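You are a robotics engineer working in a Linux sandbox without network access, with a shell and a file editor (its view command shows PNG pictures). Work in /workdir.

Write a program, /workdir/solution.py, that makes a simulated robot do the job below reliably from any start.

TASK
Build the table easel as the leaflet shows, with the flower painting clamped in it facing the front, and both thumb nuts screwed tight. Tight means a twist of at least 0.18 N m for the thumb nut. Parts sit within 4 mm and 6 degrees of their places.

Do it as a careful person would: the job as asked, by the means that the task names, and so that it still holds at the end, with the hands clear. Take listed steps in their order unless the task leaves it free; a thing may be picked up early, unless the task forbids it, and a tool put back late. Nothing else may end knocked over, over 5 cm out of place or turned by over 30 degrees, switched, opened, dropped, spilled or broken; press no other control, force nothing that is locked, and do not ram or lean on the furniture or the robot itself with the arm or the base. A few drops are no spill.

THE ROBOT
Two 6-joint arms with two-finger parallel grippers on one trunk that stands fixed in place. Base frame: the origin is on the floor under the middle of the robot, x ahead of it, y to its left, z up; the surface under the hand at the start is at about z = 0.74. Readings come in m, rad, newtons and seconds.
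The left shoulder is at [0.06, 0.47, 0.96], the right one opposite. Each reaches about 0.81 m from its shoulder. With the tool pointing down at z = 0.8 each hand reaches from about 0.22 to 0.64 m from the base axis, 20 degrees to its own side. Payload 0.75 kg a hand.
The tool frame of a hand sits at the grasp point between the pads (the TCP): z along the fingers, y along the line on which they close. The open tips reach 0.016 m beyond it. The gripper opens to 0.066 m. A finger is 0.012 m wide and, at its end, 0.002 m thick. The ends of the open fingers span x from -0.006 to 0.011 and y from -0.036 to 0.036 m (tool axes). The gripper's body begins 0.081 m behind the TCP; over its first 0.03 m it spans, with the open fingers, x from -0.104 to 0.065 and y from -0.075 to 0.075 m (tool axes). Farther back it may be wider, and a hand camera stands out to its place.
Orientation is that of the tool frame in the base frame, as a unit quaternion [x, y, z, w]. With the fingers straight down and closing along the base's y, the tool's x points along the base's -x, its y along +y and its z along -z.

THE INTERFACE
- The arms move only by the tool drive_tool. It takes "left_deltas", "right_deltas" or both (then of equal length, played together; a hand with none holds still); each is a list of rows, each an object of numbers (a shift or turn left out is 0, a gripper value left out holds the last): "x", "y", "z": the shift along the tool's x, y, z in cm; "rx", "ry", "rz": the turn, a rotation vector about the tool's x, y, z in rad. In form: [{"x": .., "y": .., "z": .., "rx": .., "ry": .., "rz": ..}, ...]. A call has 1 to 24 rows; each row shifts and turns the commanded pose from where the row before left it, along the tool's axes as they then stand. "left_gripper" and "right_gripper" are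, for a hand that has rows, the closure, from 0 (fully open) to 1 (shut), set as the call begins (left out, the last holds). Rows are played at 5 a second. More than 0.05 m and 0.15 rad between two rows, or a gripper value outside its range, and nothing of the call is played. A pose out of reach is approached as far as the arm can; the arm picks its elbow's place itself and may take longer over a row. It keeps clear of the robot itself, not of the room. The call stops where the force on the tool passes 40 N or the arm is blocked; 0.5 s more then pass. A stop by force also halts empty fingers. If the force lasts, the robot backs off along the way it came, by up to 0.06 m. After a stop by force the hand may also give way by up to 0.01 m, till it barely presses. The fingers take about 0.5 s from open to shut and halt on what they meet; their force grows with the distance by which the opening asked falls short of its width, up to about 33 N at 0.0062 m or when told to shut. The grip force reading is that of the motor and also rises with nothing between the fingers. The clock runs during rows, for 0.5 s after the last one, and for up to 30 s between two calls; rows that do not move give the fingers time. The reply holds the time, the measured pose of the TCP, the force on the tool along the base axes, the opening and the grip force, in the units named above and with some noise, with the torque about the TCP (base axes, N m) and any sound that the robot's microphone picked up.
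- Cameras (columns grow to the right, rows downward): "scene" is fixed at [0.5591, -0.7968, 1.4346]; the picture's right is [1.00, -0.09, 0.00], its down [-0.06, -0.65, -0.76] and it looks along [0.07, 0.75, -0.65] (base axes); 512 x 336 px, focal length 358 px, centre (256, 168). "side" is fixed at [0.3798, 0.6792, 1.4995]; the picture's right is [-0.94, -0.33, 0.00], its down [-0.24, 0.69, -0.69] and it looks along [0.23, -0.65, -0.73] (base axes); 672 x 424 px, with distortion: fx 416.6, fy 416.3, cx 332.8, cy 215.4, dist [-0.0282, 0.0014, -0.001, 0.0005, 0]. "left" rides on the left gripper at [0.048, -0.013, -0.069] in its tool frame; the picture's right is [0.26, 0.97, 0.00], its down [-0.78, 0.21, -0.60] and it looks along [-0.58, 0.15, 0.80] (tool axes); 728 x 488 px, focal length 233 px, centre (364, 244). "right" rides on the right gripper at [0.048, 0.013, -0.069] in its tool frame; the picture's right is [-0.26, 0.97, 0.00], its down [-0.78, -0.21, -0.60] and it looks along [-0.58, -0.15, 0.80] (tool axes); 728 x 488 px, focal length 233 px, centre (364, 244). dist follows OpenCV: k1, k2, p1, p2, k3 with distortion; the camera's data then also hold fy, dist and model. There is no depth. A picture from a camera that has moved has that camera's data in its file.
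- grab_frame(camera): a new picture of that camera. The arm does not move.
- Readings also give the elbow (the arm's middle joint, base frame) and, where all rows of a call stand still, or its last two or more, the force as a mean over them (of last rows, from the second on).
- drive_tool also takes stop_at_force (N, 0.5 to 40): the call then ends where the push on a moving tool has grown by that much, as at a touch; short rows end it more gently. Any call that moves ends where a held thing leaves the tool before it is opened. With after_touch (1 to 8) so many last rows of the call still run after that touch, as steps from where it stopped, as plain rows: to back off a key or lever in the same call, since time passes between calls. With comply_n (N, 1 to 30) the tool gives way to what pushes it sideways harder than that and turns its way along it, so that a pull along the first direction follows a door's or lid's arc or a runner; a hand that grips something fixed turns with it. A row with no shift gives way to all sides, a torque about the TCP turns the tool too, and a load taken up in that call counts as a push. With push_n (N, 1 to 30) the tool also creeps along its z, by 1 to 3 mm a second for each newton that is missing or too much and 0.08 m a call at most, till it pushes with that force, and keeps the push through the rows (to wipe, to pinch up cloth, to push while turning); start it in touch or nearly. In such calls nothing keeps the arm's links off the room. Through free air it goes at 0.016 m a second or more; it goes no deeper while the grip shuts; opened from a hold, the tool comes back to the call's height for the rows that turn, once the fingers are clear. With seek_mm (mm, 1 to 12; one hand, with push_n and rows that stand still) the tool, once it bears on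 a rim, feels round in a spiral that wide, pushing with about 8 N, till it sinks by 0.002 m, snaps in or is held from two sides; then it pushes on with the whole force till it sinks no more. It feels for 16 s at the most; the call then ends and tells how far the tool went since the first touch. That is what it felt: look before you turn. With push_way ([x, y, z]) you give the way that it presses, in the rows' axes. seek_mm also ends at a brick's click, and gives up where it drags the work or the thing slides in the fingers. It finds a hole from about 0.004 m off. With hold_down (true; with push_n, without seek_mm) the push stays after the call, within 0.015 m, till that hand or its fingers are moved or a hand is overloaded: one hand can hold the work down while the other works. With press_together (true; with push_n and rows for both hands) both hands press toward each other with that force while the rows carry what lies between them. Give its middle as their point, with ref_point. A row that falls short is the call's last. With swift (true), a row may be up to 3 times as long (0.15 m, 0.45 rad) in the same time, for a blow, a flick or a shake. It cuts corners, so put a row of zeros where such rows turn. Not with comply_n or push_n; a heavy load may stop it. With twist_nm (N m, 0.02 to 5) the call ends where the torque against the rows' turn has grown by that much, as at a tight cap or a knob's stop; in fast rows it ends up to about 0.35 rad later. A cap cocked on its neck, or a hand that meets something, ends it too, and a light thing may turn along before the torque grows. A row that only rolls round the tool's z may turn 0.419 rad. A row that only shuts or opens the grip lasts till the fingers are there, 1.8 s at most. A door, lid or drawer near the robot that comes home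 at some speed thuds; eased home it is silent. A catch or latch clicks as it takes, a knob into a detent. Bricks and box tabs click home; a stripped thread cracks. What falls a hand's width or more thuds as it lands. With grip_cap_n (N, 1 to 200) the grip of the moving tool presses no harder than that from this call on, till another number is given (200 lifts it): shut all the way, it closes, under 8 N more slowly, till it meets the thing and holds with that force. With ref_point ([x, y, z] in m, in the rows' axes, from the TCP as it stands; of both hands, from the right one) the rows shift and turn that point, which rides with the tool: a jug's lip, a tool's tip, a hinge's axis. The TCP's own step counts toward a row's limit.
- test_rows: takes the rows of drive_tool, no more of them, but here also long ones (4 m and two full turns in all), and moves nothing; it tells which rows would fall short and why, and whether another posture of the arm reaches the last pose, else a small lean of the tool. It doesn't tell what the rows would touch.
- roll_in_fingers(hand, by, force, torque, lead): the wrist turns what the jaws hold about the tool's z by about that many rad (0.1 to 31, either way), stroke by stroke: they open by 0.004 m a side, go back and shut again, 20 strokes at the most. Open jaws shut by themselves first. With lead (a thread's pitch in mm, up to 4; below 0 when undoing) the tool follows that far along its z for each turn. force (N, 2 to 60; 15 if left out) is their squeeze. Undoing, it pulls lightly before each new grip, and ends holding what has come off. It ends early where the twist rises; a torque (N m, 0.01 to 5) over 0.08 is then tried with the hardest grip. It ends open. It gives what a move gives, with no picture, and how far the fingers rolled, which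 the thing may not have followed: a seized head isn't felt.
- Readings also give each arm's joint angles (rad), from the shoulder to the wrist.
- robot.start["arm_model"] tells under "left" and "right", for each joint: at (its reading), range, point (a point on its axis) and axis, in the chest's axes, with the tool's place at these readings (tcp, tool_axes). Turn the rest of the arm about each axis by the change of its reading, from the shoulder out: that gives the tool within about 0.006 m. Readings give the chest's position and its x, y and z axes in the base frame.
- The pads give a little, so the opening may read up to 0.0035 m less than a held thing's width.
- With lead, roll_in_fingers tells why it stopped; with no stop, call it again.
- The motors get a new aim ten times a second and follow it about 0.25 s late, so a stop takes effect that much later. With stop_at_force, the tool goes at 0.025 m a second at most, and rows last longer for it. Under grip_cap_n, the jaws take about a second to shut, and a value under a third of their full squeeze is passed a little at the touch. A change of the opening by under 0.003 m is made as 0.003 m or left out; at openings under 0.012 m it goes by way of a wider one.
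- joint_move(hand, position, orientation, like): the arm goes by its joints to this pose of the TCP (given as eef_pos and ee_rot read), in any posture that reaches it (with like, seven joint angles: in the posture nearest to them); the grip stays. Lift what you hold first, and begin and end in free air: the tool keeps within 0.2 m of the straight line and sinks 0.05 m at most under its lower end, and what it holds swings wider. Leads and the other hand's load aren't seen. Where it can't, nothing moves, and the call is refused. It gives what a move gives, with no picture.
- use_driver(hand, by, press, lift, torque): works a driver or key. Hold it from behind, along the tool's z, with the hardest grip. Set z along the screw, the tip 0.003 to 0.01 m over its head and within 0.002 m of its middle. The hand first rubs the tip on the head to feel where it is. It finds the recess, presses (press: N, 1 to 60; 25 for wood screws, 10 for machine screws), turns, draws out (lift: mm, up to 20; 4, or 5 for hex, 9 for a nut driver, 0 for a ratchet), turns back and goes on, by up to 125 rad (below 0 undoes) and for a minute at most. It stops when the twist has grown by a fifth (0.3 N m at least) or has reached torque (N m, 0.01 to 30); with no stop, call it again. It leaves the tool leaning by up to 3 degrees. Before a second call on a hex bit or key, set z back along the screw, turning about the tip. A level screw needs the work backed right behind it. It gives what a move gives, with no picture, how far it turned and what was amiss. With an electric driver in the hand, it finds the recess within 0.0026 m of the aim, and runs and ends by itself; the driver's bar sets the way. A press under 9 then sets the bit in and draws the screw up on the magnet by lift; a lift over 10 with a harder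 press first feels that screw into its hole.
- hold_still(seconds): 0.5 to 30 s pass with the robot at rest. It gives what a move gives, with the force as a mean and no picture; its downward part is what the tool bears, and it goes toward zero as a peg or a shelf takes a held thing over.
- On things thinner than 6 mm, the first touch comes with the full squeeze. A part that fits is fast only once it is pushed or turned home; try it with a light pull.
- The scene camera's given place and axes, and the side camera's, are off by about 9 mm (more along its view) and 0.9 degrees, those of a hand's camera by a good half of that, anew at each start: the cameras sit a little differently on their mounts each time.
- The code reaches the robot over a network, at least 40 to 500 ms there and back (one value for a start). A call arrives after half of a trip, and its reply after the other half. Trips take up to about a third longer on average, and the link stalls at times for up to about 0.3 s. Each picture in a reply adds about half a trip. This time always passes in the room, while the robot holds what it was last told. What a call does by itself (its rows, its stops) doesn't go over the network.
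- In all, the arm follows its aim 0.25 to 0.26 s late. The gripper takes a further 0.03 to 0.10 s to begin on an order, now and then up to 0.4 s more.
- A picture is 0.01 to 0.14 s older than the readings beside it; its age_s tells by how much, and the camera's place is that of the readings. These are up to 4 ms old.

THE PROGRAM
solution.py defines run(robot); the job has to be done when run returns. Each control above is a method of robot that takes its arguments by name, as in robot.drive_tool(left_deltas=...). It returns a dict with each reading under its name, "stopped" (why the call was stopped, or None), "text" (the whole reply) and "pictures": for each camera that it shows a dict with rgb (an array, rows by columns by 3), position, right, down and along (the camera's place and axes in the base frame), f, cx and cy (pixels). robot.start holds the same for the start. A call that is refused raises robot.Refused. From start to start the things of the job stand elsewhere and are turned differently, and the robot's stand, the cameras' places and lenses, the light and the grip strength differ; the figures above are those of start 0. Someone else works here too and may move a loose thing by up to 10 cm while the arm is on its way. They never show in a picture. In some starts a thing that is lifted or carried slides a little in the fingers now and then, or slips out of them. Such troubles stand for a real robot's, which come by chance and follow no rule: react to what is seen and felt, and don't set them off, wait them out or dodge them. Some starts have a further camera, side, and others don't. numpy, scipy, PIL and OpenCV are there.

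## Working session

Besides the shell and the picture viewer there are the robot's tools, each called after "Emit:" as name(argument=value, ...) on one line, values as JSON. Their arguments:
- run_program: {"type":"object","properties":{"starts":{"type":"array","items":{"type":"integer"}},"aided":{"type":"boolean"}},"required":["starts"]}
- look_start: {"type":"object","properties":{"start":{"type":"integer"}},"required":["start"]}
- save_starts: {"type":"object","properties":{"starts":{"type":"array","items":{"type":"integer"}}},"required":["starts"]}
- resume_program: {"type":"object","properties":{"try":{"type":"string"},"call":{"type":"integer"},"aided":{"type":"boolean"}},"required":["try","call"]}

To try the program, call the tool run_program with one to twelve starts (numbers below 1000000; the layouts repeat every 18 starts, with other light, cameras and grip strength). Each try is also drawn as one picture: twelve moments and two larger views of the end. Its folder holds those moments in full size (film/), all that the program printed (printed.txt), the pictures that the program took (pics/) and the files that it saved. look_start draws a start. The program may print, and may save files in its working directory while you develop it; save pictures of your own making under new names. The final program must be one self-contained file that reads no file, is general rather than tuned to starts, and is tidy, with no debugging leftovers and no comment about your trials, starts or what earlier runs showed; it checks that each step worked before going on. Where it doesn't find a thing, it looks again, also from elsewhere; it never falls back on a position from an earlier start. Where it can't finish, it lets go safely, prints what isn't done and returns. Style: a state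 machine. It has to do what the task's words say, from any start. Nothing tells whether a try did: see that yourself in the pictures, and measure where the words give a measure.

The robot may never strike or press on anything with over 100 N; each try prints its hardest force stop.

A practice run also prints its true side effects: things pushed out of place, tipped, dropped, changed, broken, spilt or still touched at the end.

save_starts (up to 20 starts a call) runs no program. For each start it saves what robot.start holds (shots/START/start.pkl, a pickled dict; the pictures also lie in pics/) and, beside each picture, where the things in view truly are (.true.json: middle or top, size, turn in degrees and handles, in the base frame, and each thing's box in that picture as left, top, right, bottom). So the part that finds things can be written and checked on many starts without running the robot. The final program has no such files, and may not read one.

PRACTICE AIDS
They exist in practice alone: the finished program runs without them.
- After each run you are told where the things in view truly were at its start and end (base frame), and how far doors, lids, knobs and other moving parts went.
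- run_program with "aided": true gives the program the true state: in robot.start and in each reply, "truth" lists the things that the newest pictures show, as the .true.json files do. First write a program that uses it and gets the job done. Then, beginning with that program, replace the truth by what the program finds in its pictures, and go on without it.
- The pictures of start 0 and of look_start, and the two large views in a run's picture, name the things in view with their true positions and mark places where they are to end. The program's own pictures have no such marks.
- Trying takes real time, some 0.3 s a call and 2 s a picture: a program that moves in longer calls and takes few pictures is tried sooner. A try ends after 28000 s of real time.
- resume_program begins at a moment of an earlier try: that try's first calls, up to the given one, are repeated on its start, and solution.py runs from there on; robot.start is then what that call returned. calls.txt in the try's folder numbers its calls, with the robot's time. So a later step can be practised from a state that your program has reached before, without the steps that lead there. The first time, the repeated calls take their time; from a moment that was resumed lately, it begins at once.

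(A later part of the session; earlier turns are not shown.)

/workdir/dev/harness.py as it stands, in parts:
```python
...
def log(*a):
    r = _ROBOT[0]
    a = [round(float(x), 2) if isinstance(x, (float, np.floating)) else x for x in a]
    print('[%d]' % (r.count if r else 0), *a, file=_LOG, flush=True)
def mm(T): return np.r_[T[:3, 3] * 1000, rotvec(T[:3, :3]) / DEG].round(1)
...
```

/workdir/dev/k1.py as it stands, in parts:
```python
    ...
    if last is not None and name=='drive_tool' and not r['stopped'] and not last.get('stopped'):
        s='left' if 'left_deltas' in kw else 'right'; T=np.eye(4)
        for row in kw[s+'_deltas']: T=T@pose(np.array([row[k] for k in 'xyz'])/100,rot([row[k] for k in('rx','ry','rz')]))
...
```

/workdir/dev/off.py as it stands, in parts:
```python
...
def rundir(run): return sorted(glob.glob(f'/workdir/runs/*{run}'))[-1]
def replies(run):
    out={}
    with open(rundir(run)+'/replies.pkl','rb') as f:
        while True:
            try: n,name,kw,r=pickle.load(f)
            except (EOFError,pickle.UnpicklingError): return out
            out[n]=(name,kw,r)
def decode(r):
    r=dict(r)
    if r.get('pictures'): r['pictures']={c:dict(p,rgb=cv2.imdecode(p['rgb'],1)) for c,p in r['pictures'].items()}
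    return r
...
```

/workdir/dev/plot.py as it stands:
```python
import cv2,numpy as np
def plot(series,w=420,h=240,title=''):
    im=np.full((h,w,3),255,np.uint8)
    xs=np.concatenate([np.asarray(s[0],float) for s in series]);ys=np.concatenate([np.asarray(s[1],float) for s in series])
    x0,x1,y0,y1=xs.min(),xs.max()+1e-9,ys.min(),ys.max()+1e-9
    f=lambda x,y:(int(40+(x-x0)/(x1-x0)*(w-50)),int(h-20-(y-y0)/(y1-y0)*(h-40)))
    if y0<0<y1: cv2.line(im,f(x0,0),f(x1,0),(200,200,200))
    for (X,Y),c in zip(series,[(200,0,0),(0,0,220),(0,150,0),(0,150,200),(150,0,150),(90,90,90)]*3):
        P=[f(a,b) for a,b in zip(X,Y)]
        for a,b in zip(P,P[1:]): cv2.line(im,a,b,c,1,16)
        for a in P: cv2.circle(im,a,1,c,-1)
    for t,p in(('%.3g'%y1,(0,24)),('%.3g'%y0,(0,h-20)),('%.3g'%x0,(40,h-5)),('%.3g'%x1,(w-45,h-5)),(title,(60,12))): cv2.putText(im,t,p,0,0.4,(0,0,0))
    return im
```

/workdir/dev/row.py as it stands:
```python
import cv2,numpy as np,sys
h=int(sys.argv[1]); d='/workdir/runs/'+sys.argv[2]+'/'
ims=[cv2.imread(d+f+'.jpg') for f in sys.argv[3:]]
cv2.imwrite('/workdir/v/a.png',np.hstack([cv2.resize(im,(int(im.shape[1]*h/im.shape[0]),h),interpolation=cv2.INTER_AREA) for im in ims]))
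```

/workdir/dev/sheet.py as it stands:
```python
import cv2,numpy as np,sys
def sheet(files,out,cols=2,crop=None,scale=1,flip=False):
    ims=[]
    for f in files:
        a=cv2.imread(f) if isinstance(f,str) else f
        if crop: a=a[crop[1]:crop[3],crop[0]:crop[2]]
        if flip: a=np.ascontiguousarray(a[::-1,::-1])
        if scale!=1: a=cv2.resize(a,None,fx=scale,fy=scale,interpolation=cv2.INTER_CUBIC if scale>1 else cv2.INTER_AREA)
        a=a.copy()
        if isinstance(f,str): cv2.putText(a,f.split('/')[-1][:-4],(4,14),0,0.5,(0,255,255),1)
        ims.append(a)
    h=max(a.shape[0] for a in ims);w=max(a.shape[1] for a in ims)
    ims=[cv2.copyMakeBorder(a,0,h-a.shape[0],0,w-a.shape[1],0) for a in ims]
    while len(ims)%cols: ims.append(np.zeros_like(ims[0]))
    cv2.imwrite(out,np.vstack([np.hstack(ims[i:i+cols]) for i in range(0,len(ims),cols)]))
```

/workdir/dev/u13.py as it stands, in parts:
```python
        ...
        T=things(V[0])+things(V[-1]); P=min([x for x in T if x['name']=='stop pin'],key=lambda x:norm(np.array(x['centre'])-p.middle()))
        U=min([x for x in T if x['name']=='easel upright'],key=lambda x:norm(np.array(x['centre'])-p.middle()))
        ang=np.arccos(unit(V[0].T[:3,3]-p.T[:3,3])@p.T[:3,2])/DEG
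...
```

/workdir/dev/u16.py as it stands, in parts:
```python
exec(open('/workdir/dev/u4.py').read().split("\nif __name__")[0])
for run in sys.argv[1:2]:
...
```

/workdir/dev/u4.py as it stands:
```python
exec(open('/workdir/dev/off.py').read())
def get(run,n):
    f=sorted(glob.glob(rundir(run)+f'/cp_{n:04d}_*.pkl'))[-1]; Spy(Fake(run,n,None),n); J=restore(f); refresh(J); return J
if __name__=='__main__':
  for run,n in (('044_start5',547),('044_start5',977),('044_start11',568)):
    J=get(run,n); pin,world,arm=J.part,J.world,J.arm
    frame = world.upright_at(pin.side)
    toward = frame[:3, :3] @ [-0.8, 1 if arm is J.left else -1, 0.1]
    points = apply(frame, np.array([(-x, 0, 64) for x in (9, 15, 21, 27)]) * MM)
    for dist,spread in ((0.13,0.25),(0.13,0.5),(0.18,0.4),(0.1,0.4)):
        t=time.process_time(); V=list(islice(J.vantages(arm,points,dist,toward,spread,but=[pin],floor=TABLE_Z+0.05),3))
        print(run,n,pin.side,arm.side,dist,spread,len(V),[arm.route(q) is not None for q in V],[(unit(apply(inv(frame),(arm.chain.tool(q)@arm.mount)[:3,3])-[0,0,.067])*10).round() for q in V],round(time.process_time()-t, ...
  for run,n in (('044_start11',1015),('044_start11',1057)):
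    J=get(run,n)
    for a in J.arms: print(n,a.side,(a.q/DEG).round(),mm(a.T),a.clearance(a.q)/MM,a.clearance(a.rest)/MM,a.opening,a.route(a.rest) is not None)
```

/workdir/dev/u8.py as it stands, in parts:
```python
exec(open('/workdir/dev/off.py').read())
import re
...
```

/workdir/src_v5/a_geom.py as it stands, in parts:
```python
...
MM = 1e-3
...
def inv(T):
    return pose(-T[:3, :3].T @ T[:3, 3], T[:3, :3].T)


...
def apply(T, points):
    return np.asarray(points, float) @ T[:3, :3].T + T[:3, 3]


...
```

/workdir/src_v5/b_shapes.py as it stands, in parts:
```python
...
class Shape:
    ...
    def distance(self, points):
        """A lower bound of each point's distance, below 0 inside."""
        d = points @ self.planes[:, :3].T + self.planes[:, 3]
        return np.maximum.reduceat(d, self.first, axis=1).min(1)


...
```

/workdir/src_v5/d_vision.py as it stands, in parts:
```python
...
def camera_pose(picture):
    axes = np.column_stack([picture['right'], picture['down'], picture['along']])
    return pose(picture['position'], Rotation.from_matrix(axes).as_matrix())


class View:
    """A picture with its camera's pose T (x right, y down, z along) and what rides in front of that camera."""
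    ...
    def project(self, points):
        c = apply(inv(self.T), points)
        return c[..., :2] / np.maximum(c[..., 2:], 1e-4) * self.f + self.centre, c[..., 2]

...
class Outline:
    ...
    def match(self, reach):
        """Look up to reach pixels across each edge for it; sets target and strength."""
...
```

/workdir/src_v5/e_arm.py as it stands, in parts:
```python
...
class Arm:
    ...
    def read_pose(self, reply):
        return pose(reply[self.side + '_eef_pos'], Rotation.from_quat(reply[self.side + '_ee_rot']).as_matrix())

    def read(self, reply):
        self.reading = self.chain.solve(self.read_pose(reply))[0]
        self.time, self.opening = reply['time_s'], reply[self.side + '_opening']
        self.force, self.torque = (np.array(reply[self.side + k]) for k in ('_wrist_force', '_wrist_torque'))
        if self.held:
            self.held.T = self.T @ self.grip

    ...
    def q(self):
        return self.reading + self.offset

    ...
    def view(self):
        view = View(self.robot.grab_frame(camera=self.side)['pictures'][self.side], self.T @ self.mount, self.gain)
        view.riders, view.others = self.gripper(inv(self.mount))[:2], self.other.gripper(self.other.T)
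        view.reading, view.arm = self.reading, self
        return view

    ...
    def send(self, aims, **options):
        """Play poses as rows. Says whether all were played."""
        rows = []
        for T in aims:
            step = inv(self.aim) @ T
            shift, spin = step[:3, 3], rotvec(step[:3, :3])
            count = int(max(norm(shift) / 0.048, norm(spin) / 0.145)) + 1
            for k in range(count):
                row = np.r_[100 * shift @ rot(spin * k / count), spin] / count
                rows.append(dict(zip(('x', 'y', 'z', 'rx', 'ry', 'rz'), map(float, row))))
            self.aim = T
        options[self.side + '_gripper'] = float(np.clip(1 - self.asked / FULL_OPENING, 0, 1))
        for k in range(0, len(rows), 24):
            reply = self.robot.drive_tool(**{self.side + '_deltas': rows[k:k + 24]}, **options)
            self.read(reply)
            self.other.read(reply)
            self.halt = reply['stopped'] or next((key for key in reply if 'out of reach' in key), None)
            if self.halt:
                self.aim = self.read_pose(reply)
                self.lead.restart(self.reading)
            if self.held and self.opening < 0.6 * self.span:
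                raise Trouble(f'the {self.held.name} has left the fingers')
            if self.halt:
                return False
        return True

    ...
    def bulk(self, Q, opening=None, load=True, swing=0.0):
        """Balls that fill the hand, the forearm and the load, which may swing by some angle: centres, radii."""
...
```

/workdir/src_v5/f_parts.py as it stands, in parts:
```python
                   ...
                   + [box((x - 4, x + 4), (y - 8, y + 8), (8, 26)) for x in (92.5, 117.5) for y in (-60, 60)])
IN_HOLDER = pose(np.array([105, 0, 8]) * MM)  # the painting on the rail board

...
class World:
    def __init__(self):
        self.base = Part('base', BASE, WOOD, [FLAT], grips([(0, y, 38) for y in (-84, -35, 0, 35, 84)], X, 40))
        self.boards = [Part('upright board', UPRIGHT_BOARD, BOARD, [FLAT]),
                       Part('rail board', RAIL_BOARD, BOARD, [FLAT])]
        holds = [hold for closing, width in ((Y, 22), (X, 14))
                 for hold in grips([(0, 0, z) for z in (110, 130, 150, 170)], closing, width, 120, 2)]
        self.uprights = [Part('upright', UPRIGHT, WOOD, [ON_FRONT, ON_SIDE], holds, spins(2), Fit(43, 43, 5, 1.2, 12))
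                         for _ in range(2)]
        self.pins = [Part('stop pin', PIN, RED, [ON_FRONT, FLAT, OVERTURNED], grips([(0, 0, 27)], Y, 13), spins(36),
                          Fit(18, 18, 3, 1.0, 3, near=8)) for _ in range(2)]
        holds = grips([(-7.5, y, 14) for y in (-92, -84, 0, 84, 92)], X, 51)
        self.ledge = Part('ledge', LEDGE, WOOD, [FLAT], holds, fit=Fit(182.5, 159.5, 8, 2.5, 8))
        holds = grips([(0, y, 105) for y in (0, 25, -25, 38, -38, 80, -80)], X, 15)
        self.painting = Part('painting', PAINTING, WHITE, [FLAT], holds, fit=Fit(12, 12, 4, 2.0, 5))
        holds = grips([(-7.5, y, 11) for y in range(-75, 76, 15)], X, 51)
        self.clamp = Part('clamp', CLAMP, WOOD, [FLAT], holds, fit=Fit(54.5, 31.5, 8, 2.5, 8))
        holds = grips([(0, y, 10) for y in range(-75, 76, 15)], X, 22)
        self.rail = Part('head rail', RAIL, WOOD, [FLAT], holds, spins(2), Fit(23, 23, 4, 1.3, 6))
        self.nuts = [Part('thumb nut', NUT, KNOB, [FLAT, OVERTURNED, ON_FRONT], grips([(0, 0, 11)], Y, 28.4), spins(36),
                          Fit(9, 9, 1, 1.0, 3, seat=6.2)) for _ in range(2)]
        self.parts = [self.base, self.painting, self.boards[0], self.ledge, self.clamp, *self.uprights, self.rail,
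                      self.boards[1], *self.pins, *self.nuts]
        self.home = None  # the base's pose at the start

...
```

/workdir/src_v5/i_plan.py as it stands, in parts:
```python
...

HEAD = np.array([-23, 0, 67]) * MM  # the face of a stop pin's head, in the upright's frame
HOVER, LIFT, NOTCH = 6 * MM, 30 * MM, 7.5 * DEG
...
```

```bash
cd /workdir && sed -n '1,/== choose1/p' runs/056_start122/log.txt | cut -c1-170 | grep -v confirm | head -170; grep -E "seek thumb" runs/056_start125/log.txt | cut -c1-100
```

```text
[0] == survey0 t=0
[59] painted 0.21
[59] found ba96 pa96 up80 le91 cl98 up96 up98 he99 ra131 st86 st81 th94 th93
[59] == choose0 t=198
[59] == draw_base0 t=198
[59] drag left [ -0.8  89.2  48.3  98.2 101.1 -37.8] [-35.4  13.8   0.    0.    0.   22. ]
[63] reach base 0.78 [-0.3 -0.4 -0.2] [-0.2  0.1 -1.4 -0.1 -0.1 -0.3]
[66] reach base 0.72 [-0.2 -0.3  0.1] [-0.  -0.3  0.3  0.5  0.1  0.1]
[73] at grasp [-0.5 -0.3 -0.4  0.3  0.1  0. ]
[74] shut 40.2 24.8
[75] dragged [-24.6  13.3   1.   -0.4  -0.2  13.7]
[76] dragged [-31.2  17.2   1.6  -0.7  -0.2  19.2]
[77] dragged [-33.6  19.    1.6  -0.7  -0.2  21.8]
[78] dragged [-33.6  19.3   1.7  -0.6  -0.6  23. ]
[79] dragged [-32.6  18.6   0.6  -0.4  -0.2  24.3]
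[80] dragged [-36.6  12.4   1.   -0.4  -0.2  24.3]
[81] dragged [-37.   11.2   1.3  -0.3  -0.4  23.7]
[87] sight [0.77]
[87] easel [559.8   8.1 740.5   0.1  -0.1  25.3] [ 3.5  0.8  0.   0.2 -0.2  1.5]
[90] == choose0 t=297
[90] == spot0 t=297
[94] spot upright 1.0 [-0.9 -1.3  1. ] 0.68
[95] == choose0 t=307
[95] == spot0 t=307
[100] spot upright 1.01 [-0.9 -0.4  1. ] 0.88
[101] == choose0 t=321
[101] plan upright right 0.31 inf 0 [  0.   0. 110.] [ 0.  -1.  -0.1 -1.  -0.  -0.   0.   0.1 -1. ]
[101] == take0 t=321
[105] reach upright 0.99 [ 0.5 -1.   0.1] [ 2.1 -1.1  0.6  0.2 -0.2 -0.3]
[107] reach upright 0.99 [ 0.1  0.1 -0.7] [ 0.5  0.6 -0.4  0.4 -0.2  0.1]
[114] at grasp [ 0.2 -0.  -1.1  0.1  0.2  0.1]
[115] shut 21.1 25.3
[117] hold [0.97] 200 [-0.   0.4  0.2 -0.1 -0.  -0.1]
[118] == carry0 t=354
[119] glance 0.86 [-1.7  1.1 -1. ]
[119] carry 0.0 1 [  57.2   51.2   71.2 -123.9   38.7  -44.7]
[119] raised 3
[120] STOP drive_tool stopped in row 13 (right hand): the held thing left the tool; the commanded pose is now the measured one
[120] SOUND {'heard': 'thud'}
[120] TROUBLE the upright has left the fingers
[120] == recover0 t=359
[121] SOUND {'heard': 'thud, thud, thud, thud'}
[125] sight [0.83]
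[125] easel [559.6   8.5 740.1   0.2  -0.3  25.4] [ 0.   0.4 -0.3  0.1 -0.2  0. ]
[126] == choose0 t=371
[126] == seek0 t=371
[131] seek upright [ 541.2 -170.5  763.9] ba96 pa96 up80 le91 cl98 up0 up101 he99 ra131 st86 st81 th94 th93
[132] == choose0 t=387
[132] == seek0 t=387
[139] seek upright [387.  179.  730.6] ba96 pa96 up80 le91 cl98 up0 up101 he99 ra131 st86 st81 th94 th93
[140] == choose0 t=411
[140] == seek0 t=411
[145] seek upright [ 532.5 -330.   760. ] ba96 pa96 up80 le91 cl98 up0 up101 he99 ra131 st86 st81 th94 th93
[146] == choose0 t=432
[146] == seek0 t=432
[151] seek upright [395.  -29.9 744.3] ba96 pa96 up80 le91 cl98 up61 up101 he99 ra131 st86 st81 th94 th93
[152] == choose0 t=450
[152] plan upright right 0.42 inf 0 [  0.   0. 110.] [ 0.  -0.8 -0.6 -1.  -0.  -0.  -0.   0.6 -0.8]
[152] == take0 t=450
[156] reach upright 0.98 [ 0.8 -2.2 -1. ] [-0.  -3.3 -3.3  0.6  0.3  0.1]
[159] reach upright 0.99 [ 0.2 -0.1 -0.2] [ 0.6 -0.1  0.2  0.   0.  -0.2]
[162] at grasp [-0.3  0.6 -0.5  0.4  0.   0.1]
[163] shut 21.1 24.5
[165] hold [0.89] 151 [-0.2 -0.2  0.5 -0.1 -0.2  0. ]
[166] == carry0 t=484
[167] glance 0.87 [-2.3  0.9 -1. ]
[167] carry 0.67 1 [  55.2   49.1   54.6  -43.8   34.8 -123. ]
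[167] raised 4
[173] == align0 t=508
[175] see [ 1.1  1.5 88.4  0.1 -0.5 -0.8] ba72/296 up93/326 21.1
[179] see [-1.   1.  48.3  0.2  0.  -0.1] ba75/283 up86/337 21.1
[182] see [ 0.3  0.2 48.1  0.  -0.4 -0. ] ba73/279 up87/335 21.1
[183] == enter0 t=517
[184]   in 46.1 [-1.4  1.4 44.3 -0.1  0.3  0.5] [-2.1 -4.2  0.2] [0. 0. 0.]
[186]   in 43.9 [ 0.1 -0.  45.  -0.1 -0.1  0.1] [-0.1  1.   0.9] [0. 0. 0.]
[187]   in 43.0 [ 1.2 -1.2 42.8 -0.2 -0.2 -0.1] [-1.1 -3.3  0.7] [0. 0. 0.]
[191] see [-0.9 -1.1 45.5 -0.1  0.3 -0.1] ba74/284 up86/344 21.1
[192]   in 43.5 [-0.3 -0.1 41.8 -0.1  0.1  0.1] [ 0.5 -0.6  0.9] [0. 0. 0.]
[193]   in 39.8 [ 0.1  0.7 39.   0.2  0.  -0. ] [ 0.5 -1.2  0.5] [0. 0. 0.]
[194]   in 37.0 [ 0.3 -0.  35.9 -0.1 -0.1  0.1] [0.1 0.4 0.9] [0. 0. 0.]
[196] see [ 0.2 -0.4 36.7 -0.2 -0.1  0. ] ba74/282 up92/322 21.1
[196] == insert0 t=532
[197]   in 33.7 [ 0.3 -0.  35.   0.1 -0.1 -0.1] [-1.1 -0.4  2. ] [0. 0. 0.]
[198]   in 30.0 [ 0.7  0.8 33.4  0.1 -0.3  0.2] [-1.  -1.5  1.9] [-0.1 -0.5  0. ]
[199]   in 26.4 [ 0.8  0.7 33.3  0.1 -0.3  0.2] [-1.  -1.2  3.9] [-0.3 -0.9  0. ]
[200]   in 24.3 [ 1.9  0.8 33.3  0.2 -0.6 -0. ] [-1.8 -0.8  5.4] [-1.3 -2.   0. ]
[201]   in 22.3 [ 3.4  1.2 33.1  0.3 -1.   0.1] [0.6 1.4 7.3] [-3.4 -4.1  0. ]
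[202]   in 21.1 [-0.4 -0.4 33.4  0.6 -1.2  0.1] [5.1 6.1 2.2] [-3.4 -4.1  0. ]
[203]   in 21.4 [-0.1 -0.3 33.2  0.6 -1.3  0.4] [ 1.8 -1.   3.8] [-3.4 -4.1  0. ]
[205] see [-0.2 -0.2 33.2  0.6 -1.1  0.2] ba74/285 up88/315 21.1
[206]   in 21.2 [-0.1 -0.2 33.   0.5 -1.2  0.2] [1.  0.  6.4] [-3.4 -4.1  0. ]
[207]   in 36.0 [-3.2 -0.5 33.6 -0.   0.   0.2] [-2.  -3.3 -0.8] [1.2 0.3 0. ]
[208]   in 30.6 [ 0.3  1.2 33.7 -0.1 -0.3  0.2] [-5.4 -7.2  1.7] [ 1.4 -0.3  0. ]
[209]   in 28.7 [ 0.6  1.5 33.8  0.  -0.4  0.1] [-3.6 -4.9  2.7] [ 1.5 -1.3  0. ]
[210]   in 26.8 [ 1.6  1.8 33.3  0.  -0.7  0.2] [-4.1 -3.9  7.8] [ 1. -3.  0.]
[211]   in 24.3 [ 2.5  1.7 33.2 -0.  -0.9  0.2] [-2.2  0.8  8.4] [-0.3 -5.1 -0. ]
[212]   in 22.2 [ 0.5  1.3 32.9  0.2 -1.1  0.4] [3.  5.1 1.4] [-0.2 -5.9 -0. ]
[213]   in 20.9 [ 1.   1.5 32.8  0.6 -1.4  0.8] [0.8 0.9 7.5] [-0.4 -7.  -0. ]
[214]   in 20.8 [ 0.6  1.1 32.7  0.7 -1.2  0.5] [-1.2  1.8  4.2] [-0.3 -6.6 -0. ]
[216] see [-0.6 -0.2 32.9  0.4 -0.5  0.2] ba73/285 up89/332 21.1
[217]   in 20.9 [ 1.4 -0.1 32.7  0.4 -1.2  0.5] [0.2 2.3 8.4] [-1.  -6.3 -0. ]
[218]   in 35.7 [-3.3 -1.1 34.8 -0.   0.2  0.1] [-3.5 -5.4 -0.4] [1.8 0.5 0. ]
[219]   in 31.8 [ 0.6 -1.4 33.3  0.1  0.2 -0.4] [-1.8 -3.3  0.7] [0.8 1.  0. ]
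[220]   in 28.3 [ 2.2 -0.7 33.3  0.2 -0.2 -0.3] [-1.  -1.7  3.5] [-0.9  0.7 -0. ]
[221]   in 26.3 [ 3.7 -0.6 33.1  0.1 -0.7 -0.1] [0.9 0.6 6.2] [-3.9 -0.2 -0. ]
[222]   in 24.1 [ 1.3 -1.5 33.1  0.1 -0.9 -0.4] [4.8 5.5 0.4] [-5.2  0.3 -0. ]
[223]   in 22.1 [ 1.5 -1.4 33.   0.  -1.1 -0.4] [ 1.1 -1.5  4.8] [-6.6  0.7 -0. ]
[224]   in 21.0 [ 1.4 -1.3 33.   0.  -1.1 -0.4] [-0.1 -4.4  5.9] [-7.3  1.1 -0. ]
[225]   in 21.0 [ 1.5 -1.2 33.   0.  -1.1 -0.4] [-1.  -3.3  5.2] [-7.2  1.2 -0. ]
[227] see [-0.2 -0.7 32.8  0.4 -0.2 -0.2] ba74/286 up91/331 21.1
[228]   in 20.8 [ 3.8 -0.3 32.8  0.5 -1.4 -0.6] [ 1.  -2.   7.2] [-8.9 -0.2 -0. ]
[229]   in 35.8 [-0.7 -1.9 32.9 -0.2  0.1 -0.2] [ 1.7 -0.1 -3.4] [-1.6  1.4 -0. ]
[230]   in 29.9 [ 1.5  0.  33.1 -0.3 -0.4 -0. ] [ 4.   4.8 -1.1] [-1.9  0.6 -0. ]
[231]   in 28.1 [ 2.8  0.9 32.8  0.1 -0.8  0.2] [0.8 2.4 5.7] [-3.6 -1.  -0. ]
[232]   in 25.8 [ 1.5  0.7 33.2  0.4 -0.9 -0.2] [ 4.9  4.8 -0.4] [-4.1 -1.7 -0. ]
[233]   in 24.2 [ 1.8  0.7 32.9  0.3 -1.1  0.2] [4.  2.3 5.7] [-5.  -2.7 -0. ]
[234]   in 21.9 [ 2.1  0.6 32.9  0.2 -1.4  0.2] [5.  5.9 7. ] [-6.  -3.7 -0. ]
[235]   in 20.9 [ 2.2  0.6 33.   0.3 -1.6  0.1] [5.5 6.8 6.9] [-6.4 -4.3 -0. ]
[236]   in 21.0 [ 2.1  0.5 33.   0.3 -1.6  0.1] [4.2 3.  5.3] [-6.2 -4.3 -0. ]
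[238] see [ 0.4 -0.2 32.7  0.1 -0.3 -0.1] ba73/278 up90/307 21.1
[239]   in 20.7 [ 0.4 -0.1 33.5  0.6 -1.2  0. ] [4.1 4.8 1.5] [-4.9 -3.4 -0. ]
[240]   in 36.5 [-2.3  0.  33.4 -0.  -0.1  0.2] [-1.6 -3.3 -2. ] [ 0.3 -0.1  0. ]
[241]   in 30.4 [-0.2  1.5 32.5 -0.3 -0.3  0.2] [-5.4 -4.9  2.6] [ 0.8 -0.9  0. ]
[242]   in 27.5 [ 2.1  2.  32.3 -0.  -0.8  0.2] [-1.6 -0.6  4.1] [ 0. -3. -0.]
[243]   in 25.3 [ 1.9  1.7 32.3  0.1 -0.9  0.3] [2.3 5.  0.4] [-0.7 -4.9 -0. ]
[244]   in 23.3 [ 1.7  1.9 32.4  0.4 -1.2  0.4] [3.8 5.7 1.1] [-1.2 -6.3 -0. ]
[245]   in 21.4 [ 1.9  2.  32.1  0.4 -1.3  0.7] [0.9 3.  7.6] [-1.6 -7.5 -0. ]
[246]   in 20.1 [ 1.7  1.9 32.1  0.5 -1.3  0.6] [1.6 4.6 6.2] [-1.8 -7.7 -0. ]
[247]   in 20.1 [ 1.1  1.7 31.9  0.2 -1.2  0.8] [1.1 2.5 6.2] [-1.5 -7.2 -0. ]
[249] see [-0.1  0.4 32.3 -0.1  0.1  0.1] ba76/283 up91/322 21.1
[250]   in 20.3 [ 0.9  0.7 32.6  0.2 -0.9  0.6] [1.  3.4 2. ] [-1.5 -6.4 -0. ]
[251] TROUBLE the upright sticks 33 mm short of its place
[251] == recover0 t=597
[253] see [ 0.  -0.1 32.9  1.1 -0.1  0.2] ba75/288 up90/320 21.1
[254]   in 38.9 [ 0.2  0.2 38.  -0.2  0.  -0.2] [-2.1 -4.  -0.5] [0. 0. 0.]
[255]   in 44.0 [-1.1 -0.2 41.9  0.   0.4  0.1] [ 2.1  3.5 -2. ] [0.4 0.3 0. ]
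[256]   in 47.9 [-1.6 -0.7 42.8 -0.3  0.6  0.2] [ 1.2 -0.3 -2.4] [1.1 1.2 0. ]
[257]   in 50.8 [-1.3 -0.1 45.3 -0.3  0.6  0.2] [ 0.  -0.1 -2.5] [1.8 1.6 0. ]
[258]   in 51.3 [-1.  -0.3 46.9 -0.2  0.6  0.1] [-1.6 -1.5 -2.2] [2.1 1.9 0. ]
[259]   in 54.9 [-0.9 -0.4 49.2 -0.1  0.9  0.1] [-1.4 -0.6 -3.1] [2.3 2.2 0. ]
[259] == set_down0 t=606
[259] set down upright [ 677.5 -132.8  746.9 -127.2    0.1  127.2] 0.2 0.0
[268] == choose0 t=644
[268] == spot0 t=644
[271] spot upright 0.92 [31.4 -2.1 -1.1] 1.44
[272] == choose0 t=658
[272] plan upright right 16.26 22.0 0 [  0.   0. 150.] [-1.   0.  -0.2  0.   1.   0.   0.2  0.  -1. ]
[272] == take0 t=658
[275] reach upright 0.92 [-2.4  1.4  1.4] [-2.6  0.   1.8 -0.1  1.6  0.6]
[277] reach upright 0.91 [ 0.1  0.1 -0.3] [ 0.3  1.  -0.8 -0.  -0.2  0. ]
[284] at grasp [-0.9  0.8 -0.8 -0.6  0.2  0.1]
[285] shut 21.1 25.3
[287] hold [0.89] 200 [-0.1 -0.2  0.4 -0.4 -0.1 -0. ]
[288] == carry0 t=710
[289] glance 0.85 [-0.9  1.6 -0.6]
[289] carry 0.73 1 [  57.4   46.1   72.6 -120.2   36.   -49.7]
[289] raised 4
[295] == align0 t=736
[297] see [-0.1  0.2 86.9  0.4 -0.3  0. ] ba76/291 up80/271 21.1
[303] see [-0.4  0.  45.6 -0.1 -0.1 -0.3] ba74/278 up79/326 21.1
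[306] see [-0.6  0.1 48.8  0.2 -0.  -0.5] ba73/278 up77/323 21.1
[307] == enter0 t=747
[308]   in 46.8 [-1.8  1.3 46.6 -0.1  0.   0.2] [0.  1.2 0.8] [0. 0. 0.]
[309]   in 44.6 [-0.8 -2.3 44.1 -0.1  0.3 -0.1] [-2.8 -2.7  0.2] [0. 0. 0.]
[311]   in 44.9 [ 0.2  0.8 45.2  0.4 -0.1  0.2] [-0.6 -4.4  0.8] [0. 0. 0.]
[312]   in 43.2 [-0.1  0.9 44.4  0.2 -0.1 -0.1] [-1.5 -2.6  1.1] [0. 0. 0.]
[313]   in 42.4 [-0.  -0.4 41.  -0.3  0.1  0.1] [-1.7 -2.2  1.7] [0. 0. 0.]
[314]   in 39.0 [ 0.6  0.  38.6  0.1 -0.   0.2] [-0.6 -0.1  0.2] [0. 0. 0.]
[315]   in 36.6 [ 0.4 -0.3 38.   0.2  0.  -0.1] [0.8 0.7 1.7] [0. 0. 0.]
[316]   in 34.0 [ 0.4 -0.2 36.8  0.  -0.1 -0.1] [-0.1  0.   1.8] [0. 0. 0.]
[1006] seek thumb nut [ 446.4 -297.6  748.7] ba91 up65 ra130 th0
[1012] seek thumb nut [ 320.7 -194.7  737.6] ba91 up65 ra130 th0
[1017] seek thumb nut [487.5 -95.  760. ] ba91 up65 ra130 th0
[1023] seek thumb nut [ 329.5 -357.4  738.8] ba91 up65 ra130 th0
[1030] seek thumb nut [630. -80. 760.] ba91 up65 ra130 th0
[1037] seek thumb nut [ 470. -165.  760.] ba91 up65 ra130 th0
[1045] seek thumb nut [432.5  37.5 760. ] ba91 up65 ra130 th0
[1054] seek thumb nut [766.1 341.2 763.6] ba91 up65 ra130 th0
[1062] seek thumb nut [ 652.5 -287.5  760. ] ba91 up65 ra130 th0
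[1069] seek thumb nut [597.5  87.5 760. ] ba91 up65 ra130 th0
[1077] seek thumb nut [ 490.  -427.5  760. ] ba91 up65 ra130 th0
[1083] seek thumb nut [ 645. -155.  760.] ba91 up65 ra130 th0
[1092] seek thumb nut [657.5 105.  760. ] ba91 up65 ra130 th0
[1098] seek thumb nut [470. 270. 760.] ba91 up65 ra130 th0
[1104] seek thumb nut [ 435. -225.  760.] ba91 up65 ra130 th0
[1108] seek thumb nut [567.5 -25.  760. ] ba91 up65 ra130 th0
[1113] seek thumb nut [ 497.5 -327.5  760. ] ba91 up65 ra130 th0
[1119] seek thumb nut [490. -50. 760.] ba91 up65 ra130 th0
[1125] seek thumb nut [ 382.5 -435.   760. ] ba91 up65 ra130 th0
[1132] seek thumb nut [ 248.2 -323.1  755. ] ba91 up65 ra130 th0
```

```bash
cd /workdir && python dev/row.py 420 056_start125 1037_seek; cp v/a.png v/b.png; python dev/row.py 420 056_start125 1017_seek; python - <<'EOF'
import cv2,numpy as np
a,b=cv2.imread('/workdir/v/a.png'),cv2.imread('/workdir/v/b.png')
cv2.imwrite('/workdir/v/a.png',np.vstack([a,b]))
EOF
cat > /tmp/t2.py <<'EOF'
exec(open('/workdir/dev/off.py').read())
import re
for d in sorted(glob.glob('/workdir/runs/056_start*')):
    ns=[int(re.match(r'\[(\d+)',l).group(1)) for l in open(d+'/log.txt') if 'held thing left' in l]
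    if not ns: continue
    R=replies(os.path.basename(d))
    for n in ns:
        s='left' if 'left_deltas' in R[n][1] else 'right'
        prev=[k for k in range(n-1,n-8,-1) if s+'_eef_pos' in R[k][2]]
        shut=[k for k in range(n-1,n-12,-1) if R[k][0]=='drive_tool' and R[k][1].get(s+'_gripper')==1.0][-1:] or [n]
        print(os.path.basename(d),n,s,'from',np.array(R[shut[0]][2][s+'_eef_pos'])*1000,'t',R[shut[0]][2]['time_s'],'at',np.array(R[n][2][s+'_eef_pos'])*1000,'t',R[n][2]['time_s'],R[n][2]['stopped'][:18])
        if d.endswith('122'):
            for k in range(n-1,n+12):
                t=R[k][2].get('truth')
                if t: print('   ',k,[(x['name'][-7:],x['centre'],x.get('tilt')) for x in t if x['name'] in('easel upright','stop pin')])
EOF
python /tmp/t2.py | cut -c1-250
```

```text
056_start114 372 right from [ 463.9 -119.9  791.8] t 856.3 at [ 455.1 -177.1  899.1] t 863.6 stopped in row 15 
056_start122 120 right from [ 551.8 -276.5  777. ] t 350.9 at [ 524.9 -288.3  912.2] t 359.9 stopped in row 13 
    119 [('upright', [0.553, -0.296, 0.792], 90), ('top pin', [0.521, -0.293, 0.754], 90), ('upright', [0.617, -0.293, 0.763], 90), ('top pin', [0.449, -0.244, 0.765], 0)]
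    120 [('upright', [0.352, -0.31, 0.639], 60), ('top pin', [0.521, -0.293, 0.754], 90), ('upright', [0.617, -0.293, 0.763], 90), ('top pin', [0.281, -0.252, 0.051], 146)]
    121 [('upright', [0.201, -0.584, 0.007], 90), ('top pin', [0.521, -0.293, 0.754], 90), ('upright', [0.617, -0.293, 0.763], 90), ('top pin', [-0.169, -0.307, 0.007], 90)]
    122 [('upright', [0.201, -0.584, 0.007], 90), ('top pin', [0.521, -0.293, 0.754], 90), ('upright', [0.617, -0.293, 0.763], 90), ('top pin', [-0.169, -0.307, 0.007], 90)]
    123 [('upright', [0.201, -0.584, 0.007], 90), ('top pin', [0.521, -0.293, 0.754], 90), ('upright', [0.617, -0.293, 0.763], 90), ('top pin', [-0.169, -0.307, 0.007], 90)]
    124 [('upright', [0.201, -0.584, 0.007], 90), ('top pin', [0.521, -0.293, 0.754], 90), ('upright', [0.617, -0.293, 0.763], 90), ('top pin', [-0.169, -0.307, 0.007], 90)]
    125 [('upright', [0.201, -0.584, 0.007], 90), ('top pin', [0.521, -0.293, 0.754], 90), ('upright', [0.617, -0.293, 0.763], 90), ('top pin', [-0.169, -0.307, 0.007], 90)]
    126 [('upright', [0.201, -0.584, 0.007], 90), ('top pin', [0.521, -0.293, 0.754], 90), ('upright', [0.617, -0.293, 0.763], 90), ('top pin', [-0.169, -0.307, 0.007], 90)]
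    127 [('upright', [0.201, -0.584, 0.007], 90), ('top pin', [0.521, -0.293, 0.754], 90), ('upright', [0.617, -0.293, 0.763], 90), ('top pin', [-0.169, -0.307, 0.007], 90)]
    128 [('upright', [0.201, -0.584, 0.007], 90), ('top pin', [0.521, -0.293, 0.754], 90), ('upright', [0.617, -0.293, 0.763], 90), ('top pin', [-0.169, -0.307, 0.007], 90)]
    129 [('upright', [0.201, -0.584, 0.007], 90), ('top pin', [0.521, -0.293, 0.754], 90), ('upright', [0.617, -0.293, 0.763], 90), ('top pin', [-0.169, -0.307, 0.007], 90)]
    130 [('upright', [0.201, -0.584, 0.007], 90), ('top pin', [0.521, -0.293, 0.754], 90), ('upright', [0.617, -0.293, 0.763], 90), ('top pin', [-0.169, -0.307, 0.007], 90)]
    131 [('upright', [0.201, -0.584, 0.007], 90), ('top pin', [0.521, -0.293, 0.754], 90), ('upright', [0.617, -0.293, 0.763], 90), ('top pin', [-0.169, -0.307, 0.007], 90)]
056_start125 557 left from [503.7 308.5 753.2] t 1111.3 at [504.5 309.  781.2] t 1114.0 stopped in row 9 (
056_start125 995 right from [ 437.5 -278.2  763.5] t 2051.4 at [ 502.6 -116.9  941.6] t 2061.9 stopped in row 6 (
056_start200 631 left from [637.9 402.7 768.8] t 1505.6 at [637.9 402.9 791.2] t 1508.1 stopped in row 6 (
056_start201 274 right from [ 575.1 -139.1  778.5] t 654.6 at [ 562.5 -192.8  893. ] t 666.0 stopped in row 6 (
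056_start201 440 left from [472.7 348.8 771.3] t 1050.9 at [457.8 352.7 864. ] t 1060.5 stopped in row 9 (
```

View /workdir/v/a.png

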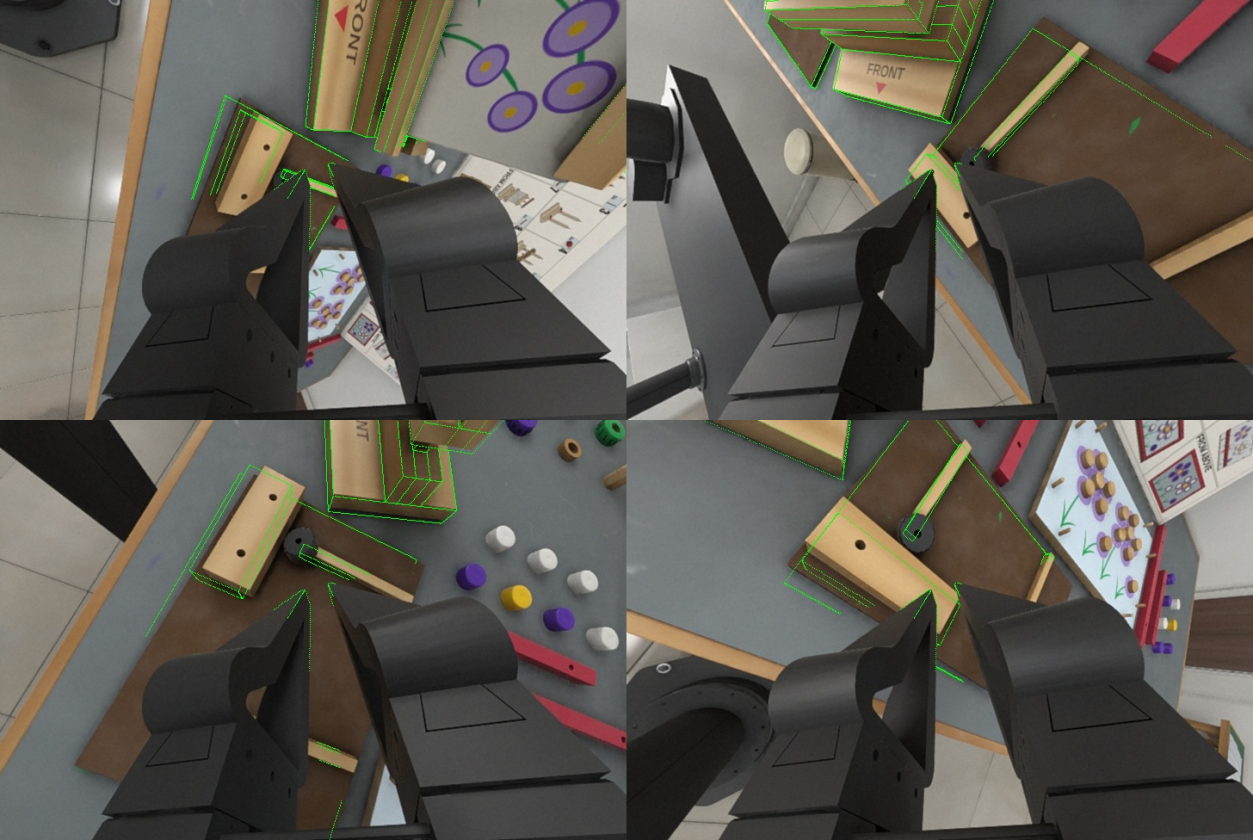

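```bash
cd /workdir && cat > /tmp/t3.py <<'EOF'
exec(open('/workdir/dev/off.py').read())
import re
R=replies('056_start125')
ims=[]
for k in sorted(R):
    if R[k][0]=='grab_frame' and (975<=k<=987 or 1033<=k<=1037 or 1013<=k<=1017):
        r=decode(R[k][2]); p=list(r['pictures'].values())[0]
        t=[x for x in r['truth'] if x['name']=='thumb nut' and x['centre'][2]<0.8]
        if not t: continue
        v=View(p,camera_pose(p),np.ones(3)); c=np.clip(v.project(np.array(t[0]['centre']))[0],45,v.size-45).astype(int)
        print(k,t[0])
        ims.append(cv2.resize(p['rgb'][c[1]-45:c[1]+45,c[0]-45:c[0]+45,::-1],None,fx=3.5,fy=3.5,interpolation=cv2.INTER_CUBIC))
ims=ims[:8]+[ims[0]*0]*(8-len(ims))
cv2.imwrite('/workdir/v/a.png',np.vstack([np.hstack(ims[:4]),np.hstack(ims[4:])]))
for d in sorted(glob.glob('/workdir/runs/056_start*')):
    R=replies(os.path.basename(d)); st={}
    for l in open(d+'/log.txt'):
        m=re.match(r'\[(\d+)\] == (\S+)',l)
        if m: st[int(m.group(1))]=m.group(2)
    last={}
    for k in sorted(R):
        for x in R[k][2].get('truth') or []:
            if x['name'] in ('upright board','rail board'):
                now=np.r_[np.array(x['centre'][:2])*1000,x['yaw']]
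                if x['name'] in last and np.abs(now-last[x['name']][1]).max()>2.5: print(os.path.basename(d),x['name'],last[x['name']][0],k,st[max(s for s in st if s<k)],now-last[x['name']][1])
                last[x['name']]=k,now
EOF
python /tmp/t3.py | cut -c1-200
```

```text
976 {'name': 'thumb nut', 'centre': [0.456, -0.298, 0.756], 'size': [0.029, 0.029, 0.017], 'yaw': -140.0, 'tilt': 0, 'foot_top_z': [0.748, 0.765]}
979 {'name': 'thumb nut', 'centre': [0.456, -0.298, 0.756], 'size': [0.029, 0.029, 0.017], 'yaw': -140.0, 'tilt': 0, 'foot_top_z': [0.748, 0.765]}
985 {'name': 'thumb nut', 'centre': [0.456, -0.298, 0.756], 'size': [0.029, 0.029, 0.017], 'yaw': -140.0, 'tilt': 0, 'foot_top_z': [0.748, 0.765]}
987 {'name': 'thumb nut', 'centre': [0.456, -0.298, 0.756], 'size': [0.029, 0.029, 0.017], 'yaw': -140.0, 'tilt': 0, 'foot_top_z': [0.748, 0.765]}
1015 {'name': 'thumb nut', 'centre': [0.494, -0.144, 0.761], 'size': [0.029, 0.029, 0.017], 'yaw': -56.0, 'tilt': 155, 'foot_top_z': [0.745, 0.777]}
1017 {'name': 'thumb nut', 'centre': [0.494, -0.144, 0.761], 'size': [0.029, 0.029, 0.017], 'yaw': -56.0, 'tilt': 155, 'foot_top_z': [0.745, 0.777]}
1033 {'name': 'thumb nut', 'centre': [0.494, -0.144, 0.761], 'size': [0.029, 0.029, 0.017], 'yaw': -56.0, 'tilt': 155, 'foot_top_z': [0.745, 0.777]}
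1037 {'name': 'thumb nut', 'centre': [0.494, -0.144, 0.761], 'size': [0.029, 0.029, 0.017], 'yaw': -56.0, 'tilt': 155, 'foot_top_z': [0.745, 0.777]}
056_start112 upright board 312 313 align3 [19.  4. -6.]
056_start113 upright board 308 309 align3 [ 4.  1. -1.]
056_start117 rail board 498 502 carry5 [12.  0.  2.]
056_start125 upright board 329 330 align3 [ 6.  2. -2.]
056_start201 rail board 563 567 carry5 [8. 0. 1.]
056_start219 rail board 561 564 carry5 [7. 1. 2.]
```

View /workdir/v/a.png

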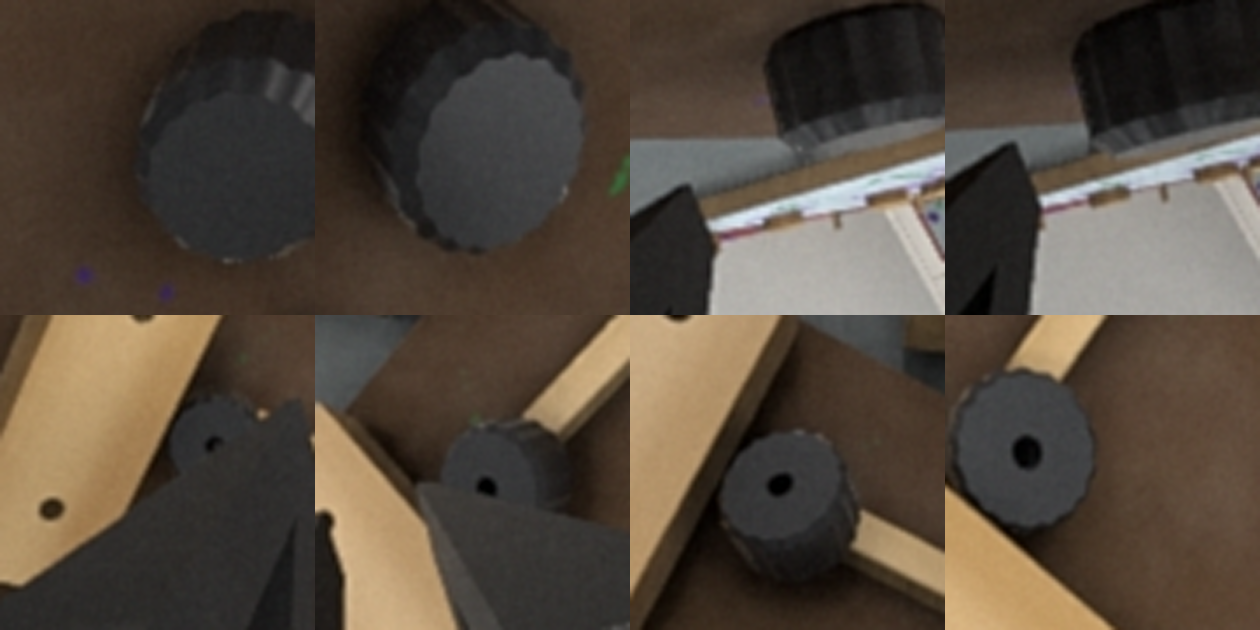

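```bash
cd /workdir && sed -n '/== choose3/,/== enter3/p' runs/056_start112/log.txt | cut -c1-170 | tail -22; cat > /tmp/t4.py <<'EOF'
exec(open('/workdir/dev/u4.py').read().split("if __name__")[0])
import re
for run,lo,hi in (('056_start112',305,318),('056_start125',324,334),('056_start113',303,312)):
    n=max(int(os.path.basename(f)[3:7]) for f in glob.glob(rundir(run)+'/cp_*carry3*'))
    J=get(run,n); R=replies(run); arm=J.arm; board=J.world.boards[0]
    for k in range(lo,hi):
        if R[k][0]!='drive_tool' or arm.side+'_deltas' not in R[k][1]: continue
        arm.read(R[k][2]); c,r=arm.bulk(arm.q[None]); d=board.shape.distance(apply(inv(board.T),c[0]))-r; i=d.argmin()
        t=[x for x in R[k][2].get('truth') if x['name']=='upright board']
        print(run,k,len(R[k][1][arm.side+'_deltas']),'board room',round(d[i]/MM,1),'ball',apply(inv(arm.T),c[0,i])/MM,r[i]/MM,'at',apply(inv(board.T),c[0,i])/MM,arm.force,t and (t[0]['centre'],t[0]['yaw']))
    print(mm(board.T))
EOF
python /tmp/t4.py | cut -c1-220
```

```text
[286] pin 1 left 0.93 0.25 [-9.7  9.4  1.2] ([0.6], ([0.511, 0.046], -68.0))
[288] == choose3 t=640
[288] == spot3 t=640
[293] spot stop pin 0.81 [-0.1  0.6 -0.3] 0.2
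[294] == choose3 t=656
[294] plan stop pin right 2.2 inf 0 [ 0.  0. 27.] [ 1.   0.  -0.3  0.  -1.   0.  -0.3 -0.  -1. ]
[294] == take3 t=656
[297]   confirm [0.0, 0.88]
[297] reach stop pin 0.88 [-0.4  0.4 -0.6] [-0.1  1.6  0.   0.6 -0.1  0.2]
[299]   confirm [0.0, 0.85]
[299] reach stop pin 0.85 [-0.  -0.1 -0.1] [-1.2  0.2  0.  -0.4  0.1 -0.1]
[301] at grasp [-0.5 -0.6  0.2 -0.5  0.3  0. ]
[302] shut 11.6 27.9
[303] == carry3 t=680
[304] glance 0.8 [-0.2  1.1 -0.8]
[304] carry 2.33 32 [  52.5   49.5   99.3 -152.5   50.8   26.7]
[304] raised 5
[310] == align3 t=707
[312] see [ 2.8 -1.1 76.3  0.1 -1.3  0.3] ba91/342 up97/164 up91/371 st88/22 st75/54 11.6
[316] see [-0.9 -0.7 23.8  1.5  1.8 -0.1] ba90/274 up96/118 up91/399 st76/10 st65/46 11.6
[321] see [ 1.  -0.  24.6 -0.2  0.5  0.1] ba92/270 up97/120 up91/400 st70/7 st62/42 11.6
[322] == enter3 t=717
056_start112 305 24 board room 120.2 ball [10.5  1.2 36.4] 1.0 at [-26.8 -15.1 149.2] [ 4.1  3.8 -0.4] ([0.499, -0.223, 0.754], -86.0)
056_start112 306 24 board room 111.8 ball [ -86.    6. -109.] 24.0 at [-154.7  132.7  163.8] [ 1.5  2.7 -1.9] ([0.499, -0.223, 0.754], -86.0)
056_start112 307 24 board room 8.6 ball [ -7.  62. -88.] 15.0 at [-108.6   97.6   48.3] [-1.5 -1.8  3.1] ([0.499, -0.223, 0.754], -86.0)
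056_start112 313 8 board room 4.1 ball [ -7.  62. -88.] 15.0 at [-64.  113.7  47.1] [-2.7 -1.3  3.3] ([0.518, -0.219, 0.754], -92.0)
056_start112 314 3 board room 6.0 ball [ -7.  62. -88.] 15.0 at [-59.3 114.1  49. ] [-0.1 -1.2 -0.5] ([0.518, -0.219, 0.754], -92.0)
056_start112 317 3 board room 4.1 ball [ -7.  62. -88.] 15.0 at [-61.9 116.5  47.1] [-0.9 -3.2  2.1] ([0.518, -0.219, 0.754], -92.0)
[ 501.5 -226.1  739.9    0.     0.1    3.2]
056_start125 324 21 board room 12.7 ball [ -7.  62. -88.] 15.0 at [-112.7   88.2   46. ] [-0.6 -0.1  1.2] ([0.507, -0.231, 0.754], -92.0)
056_start125 330 9 board room 7.3 ball [ -7.  62. -88.] 15.0 at [-67.8 108.6  50.3] [-0.6 -0.7  0.4] ([0.513, -0.229, 0.754], -94.0)
056_start125 331 3 board room 7.9 ball [ -7.  62. -88.] 15.0 at [-61.8 111.   50.9] [-1.5 -1.2  1.2] ([0.513, -0.229, 0.754], -94.0)
[ 498.1 -231.4  740.1   -0.    -0.2   -1.6]
056_start113 303 15 board room 3.7 ball [ -7.  62. -88.] 15.0 at [-103.7  100.    44.3] [ 0.  -1.4  0. ] ([0.497, -0.212, 0.754], -95.0)
056_start113 309 7 board room 8.9 ball [ -7.  62. -88.] 15.0 at [-71.3 115.3  51.9] [-0.8 -2.   1.3] ([0.501, -0.211, 0.754], -96.0)
056_start113 310 3 board room 7.4 ball [ -7.  62. -88.] 15.0 at [-67.3 116.7  50.4] [-2.  -2.1  0.7] ([0.501, -0.211, 0.754], -96.0)
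[ 494.7 -209.1  740.6   -0.2   -0.    -4.5]
```

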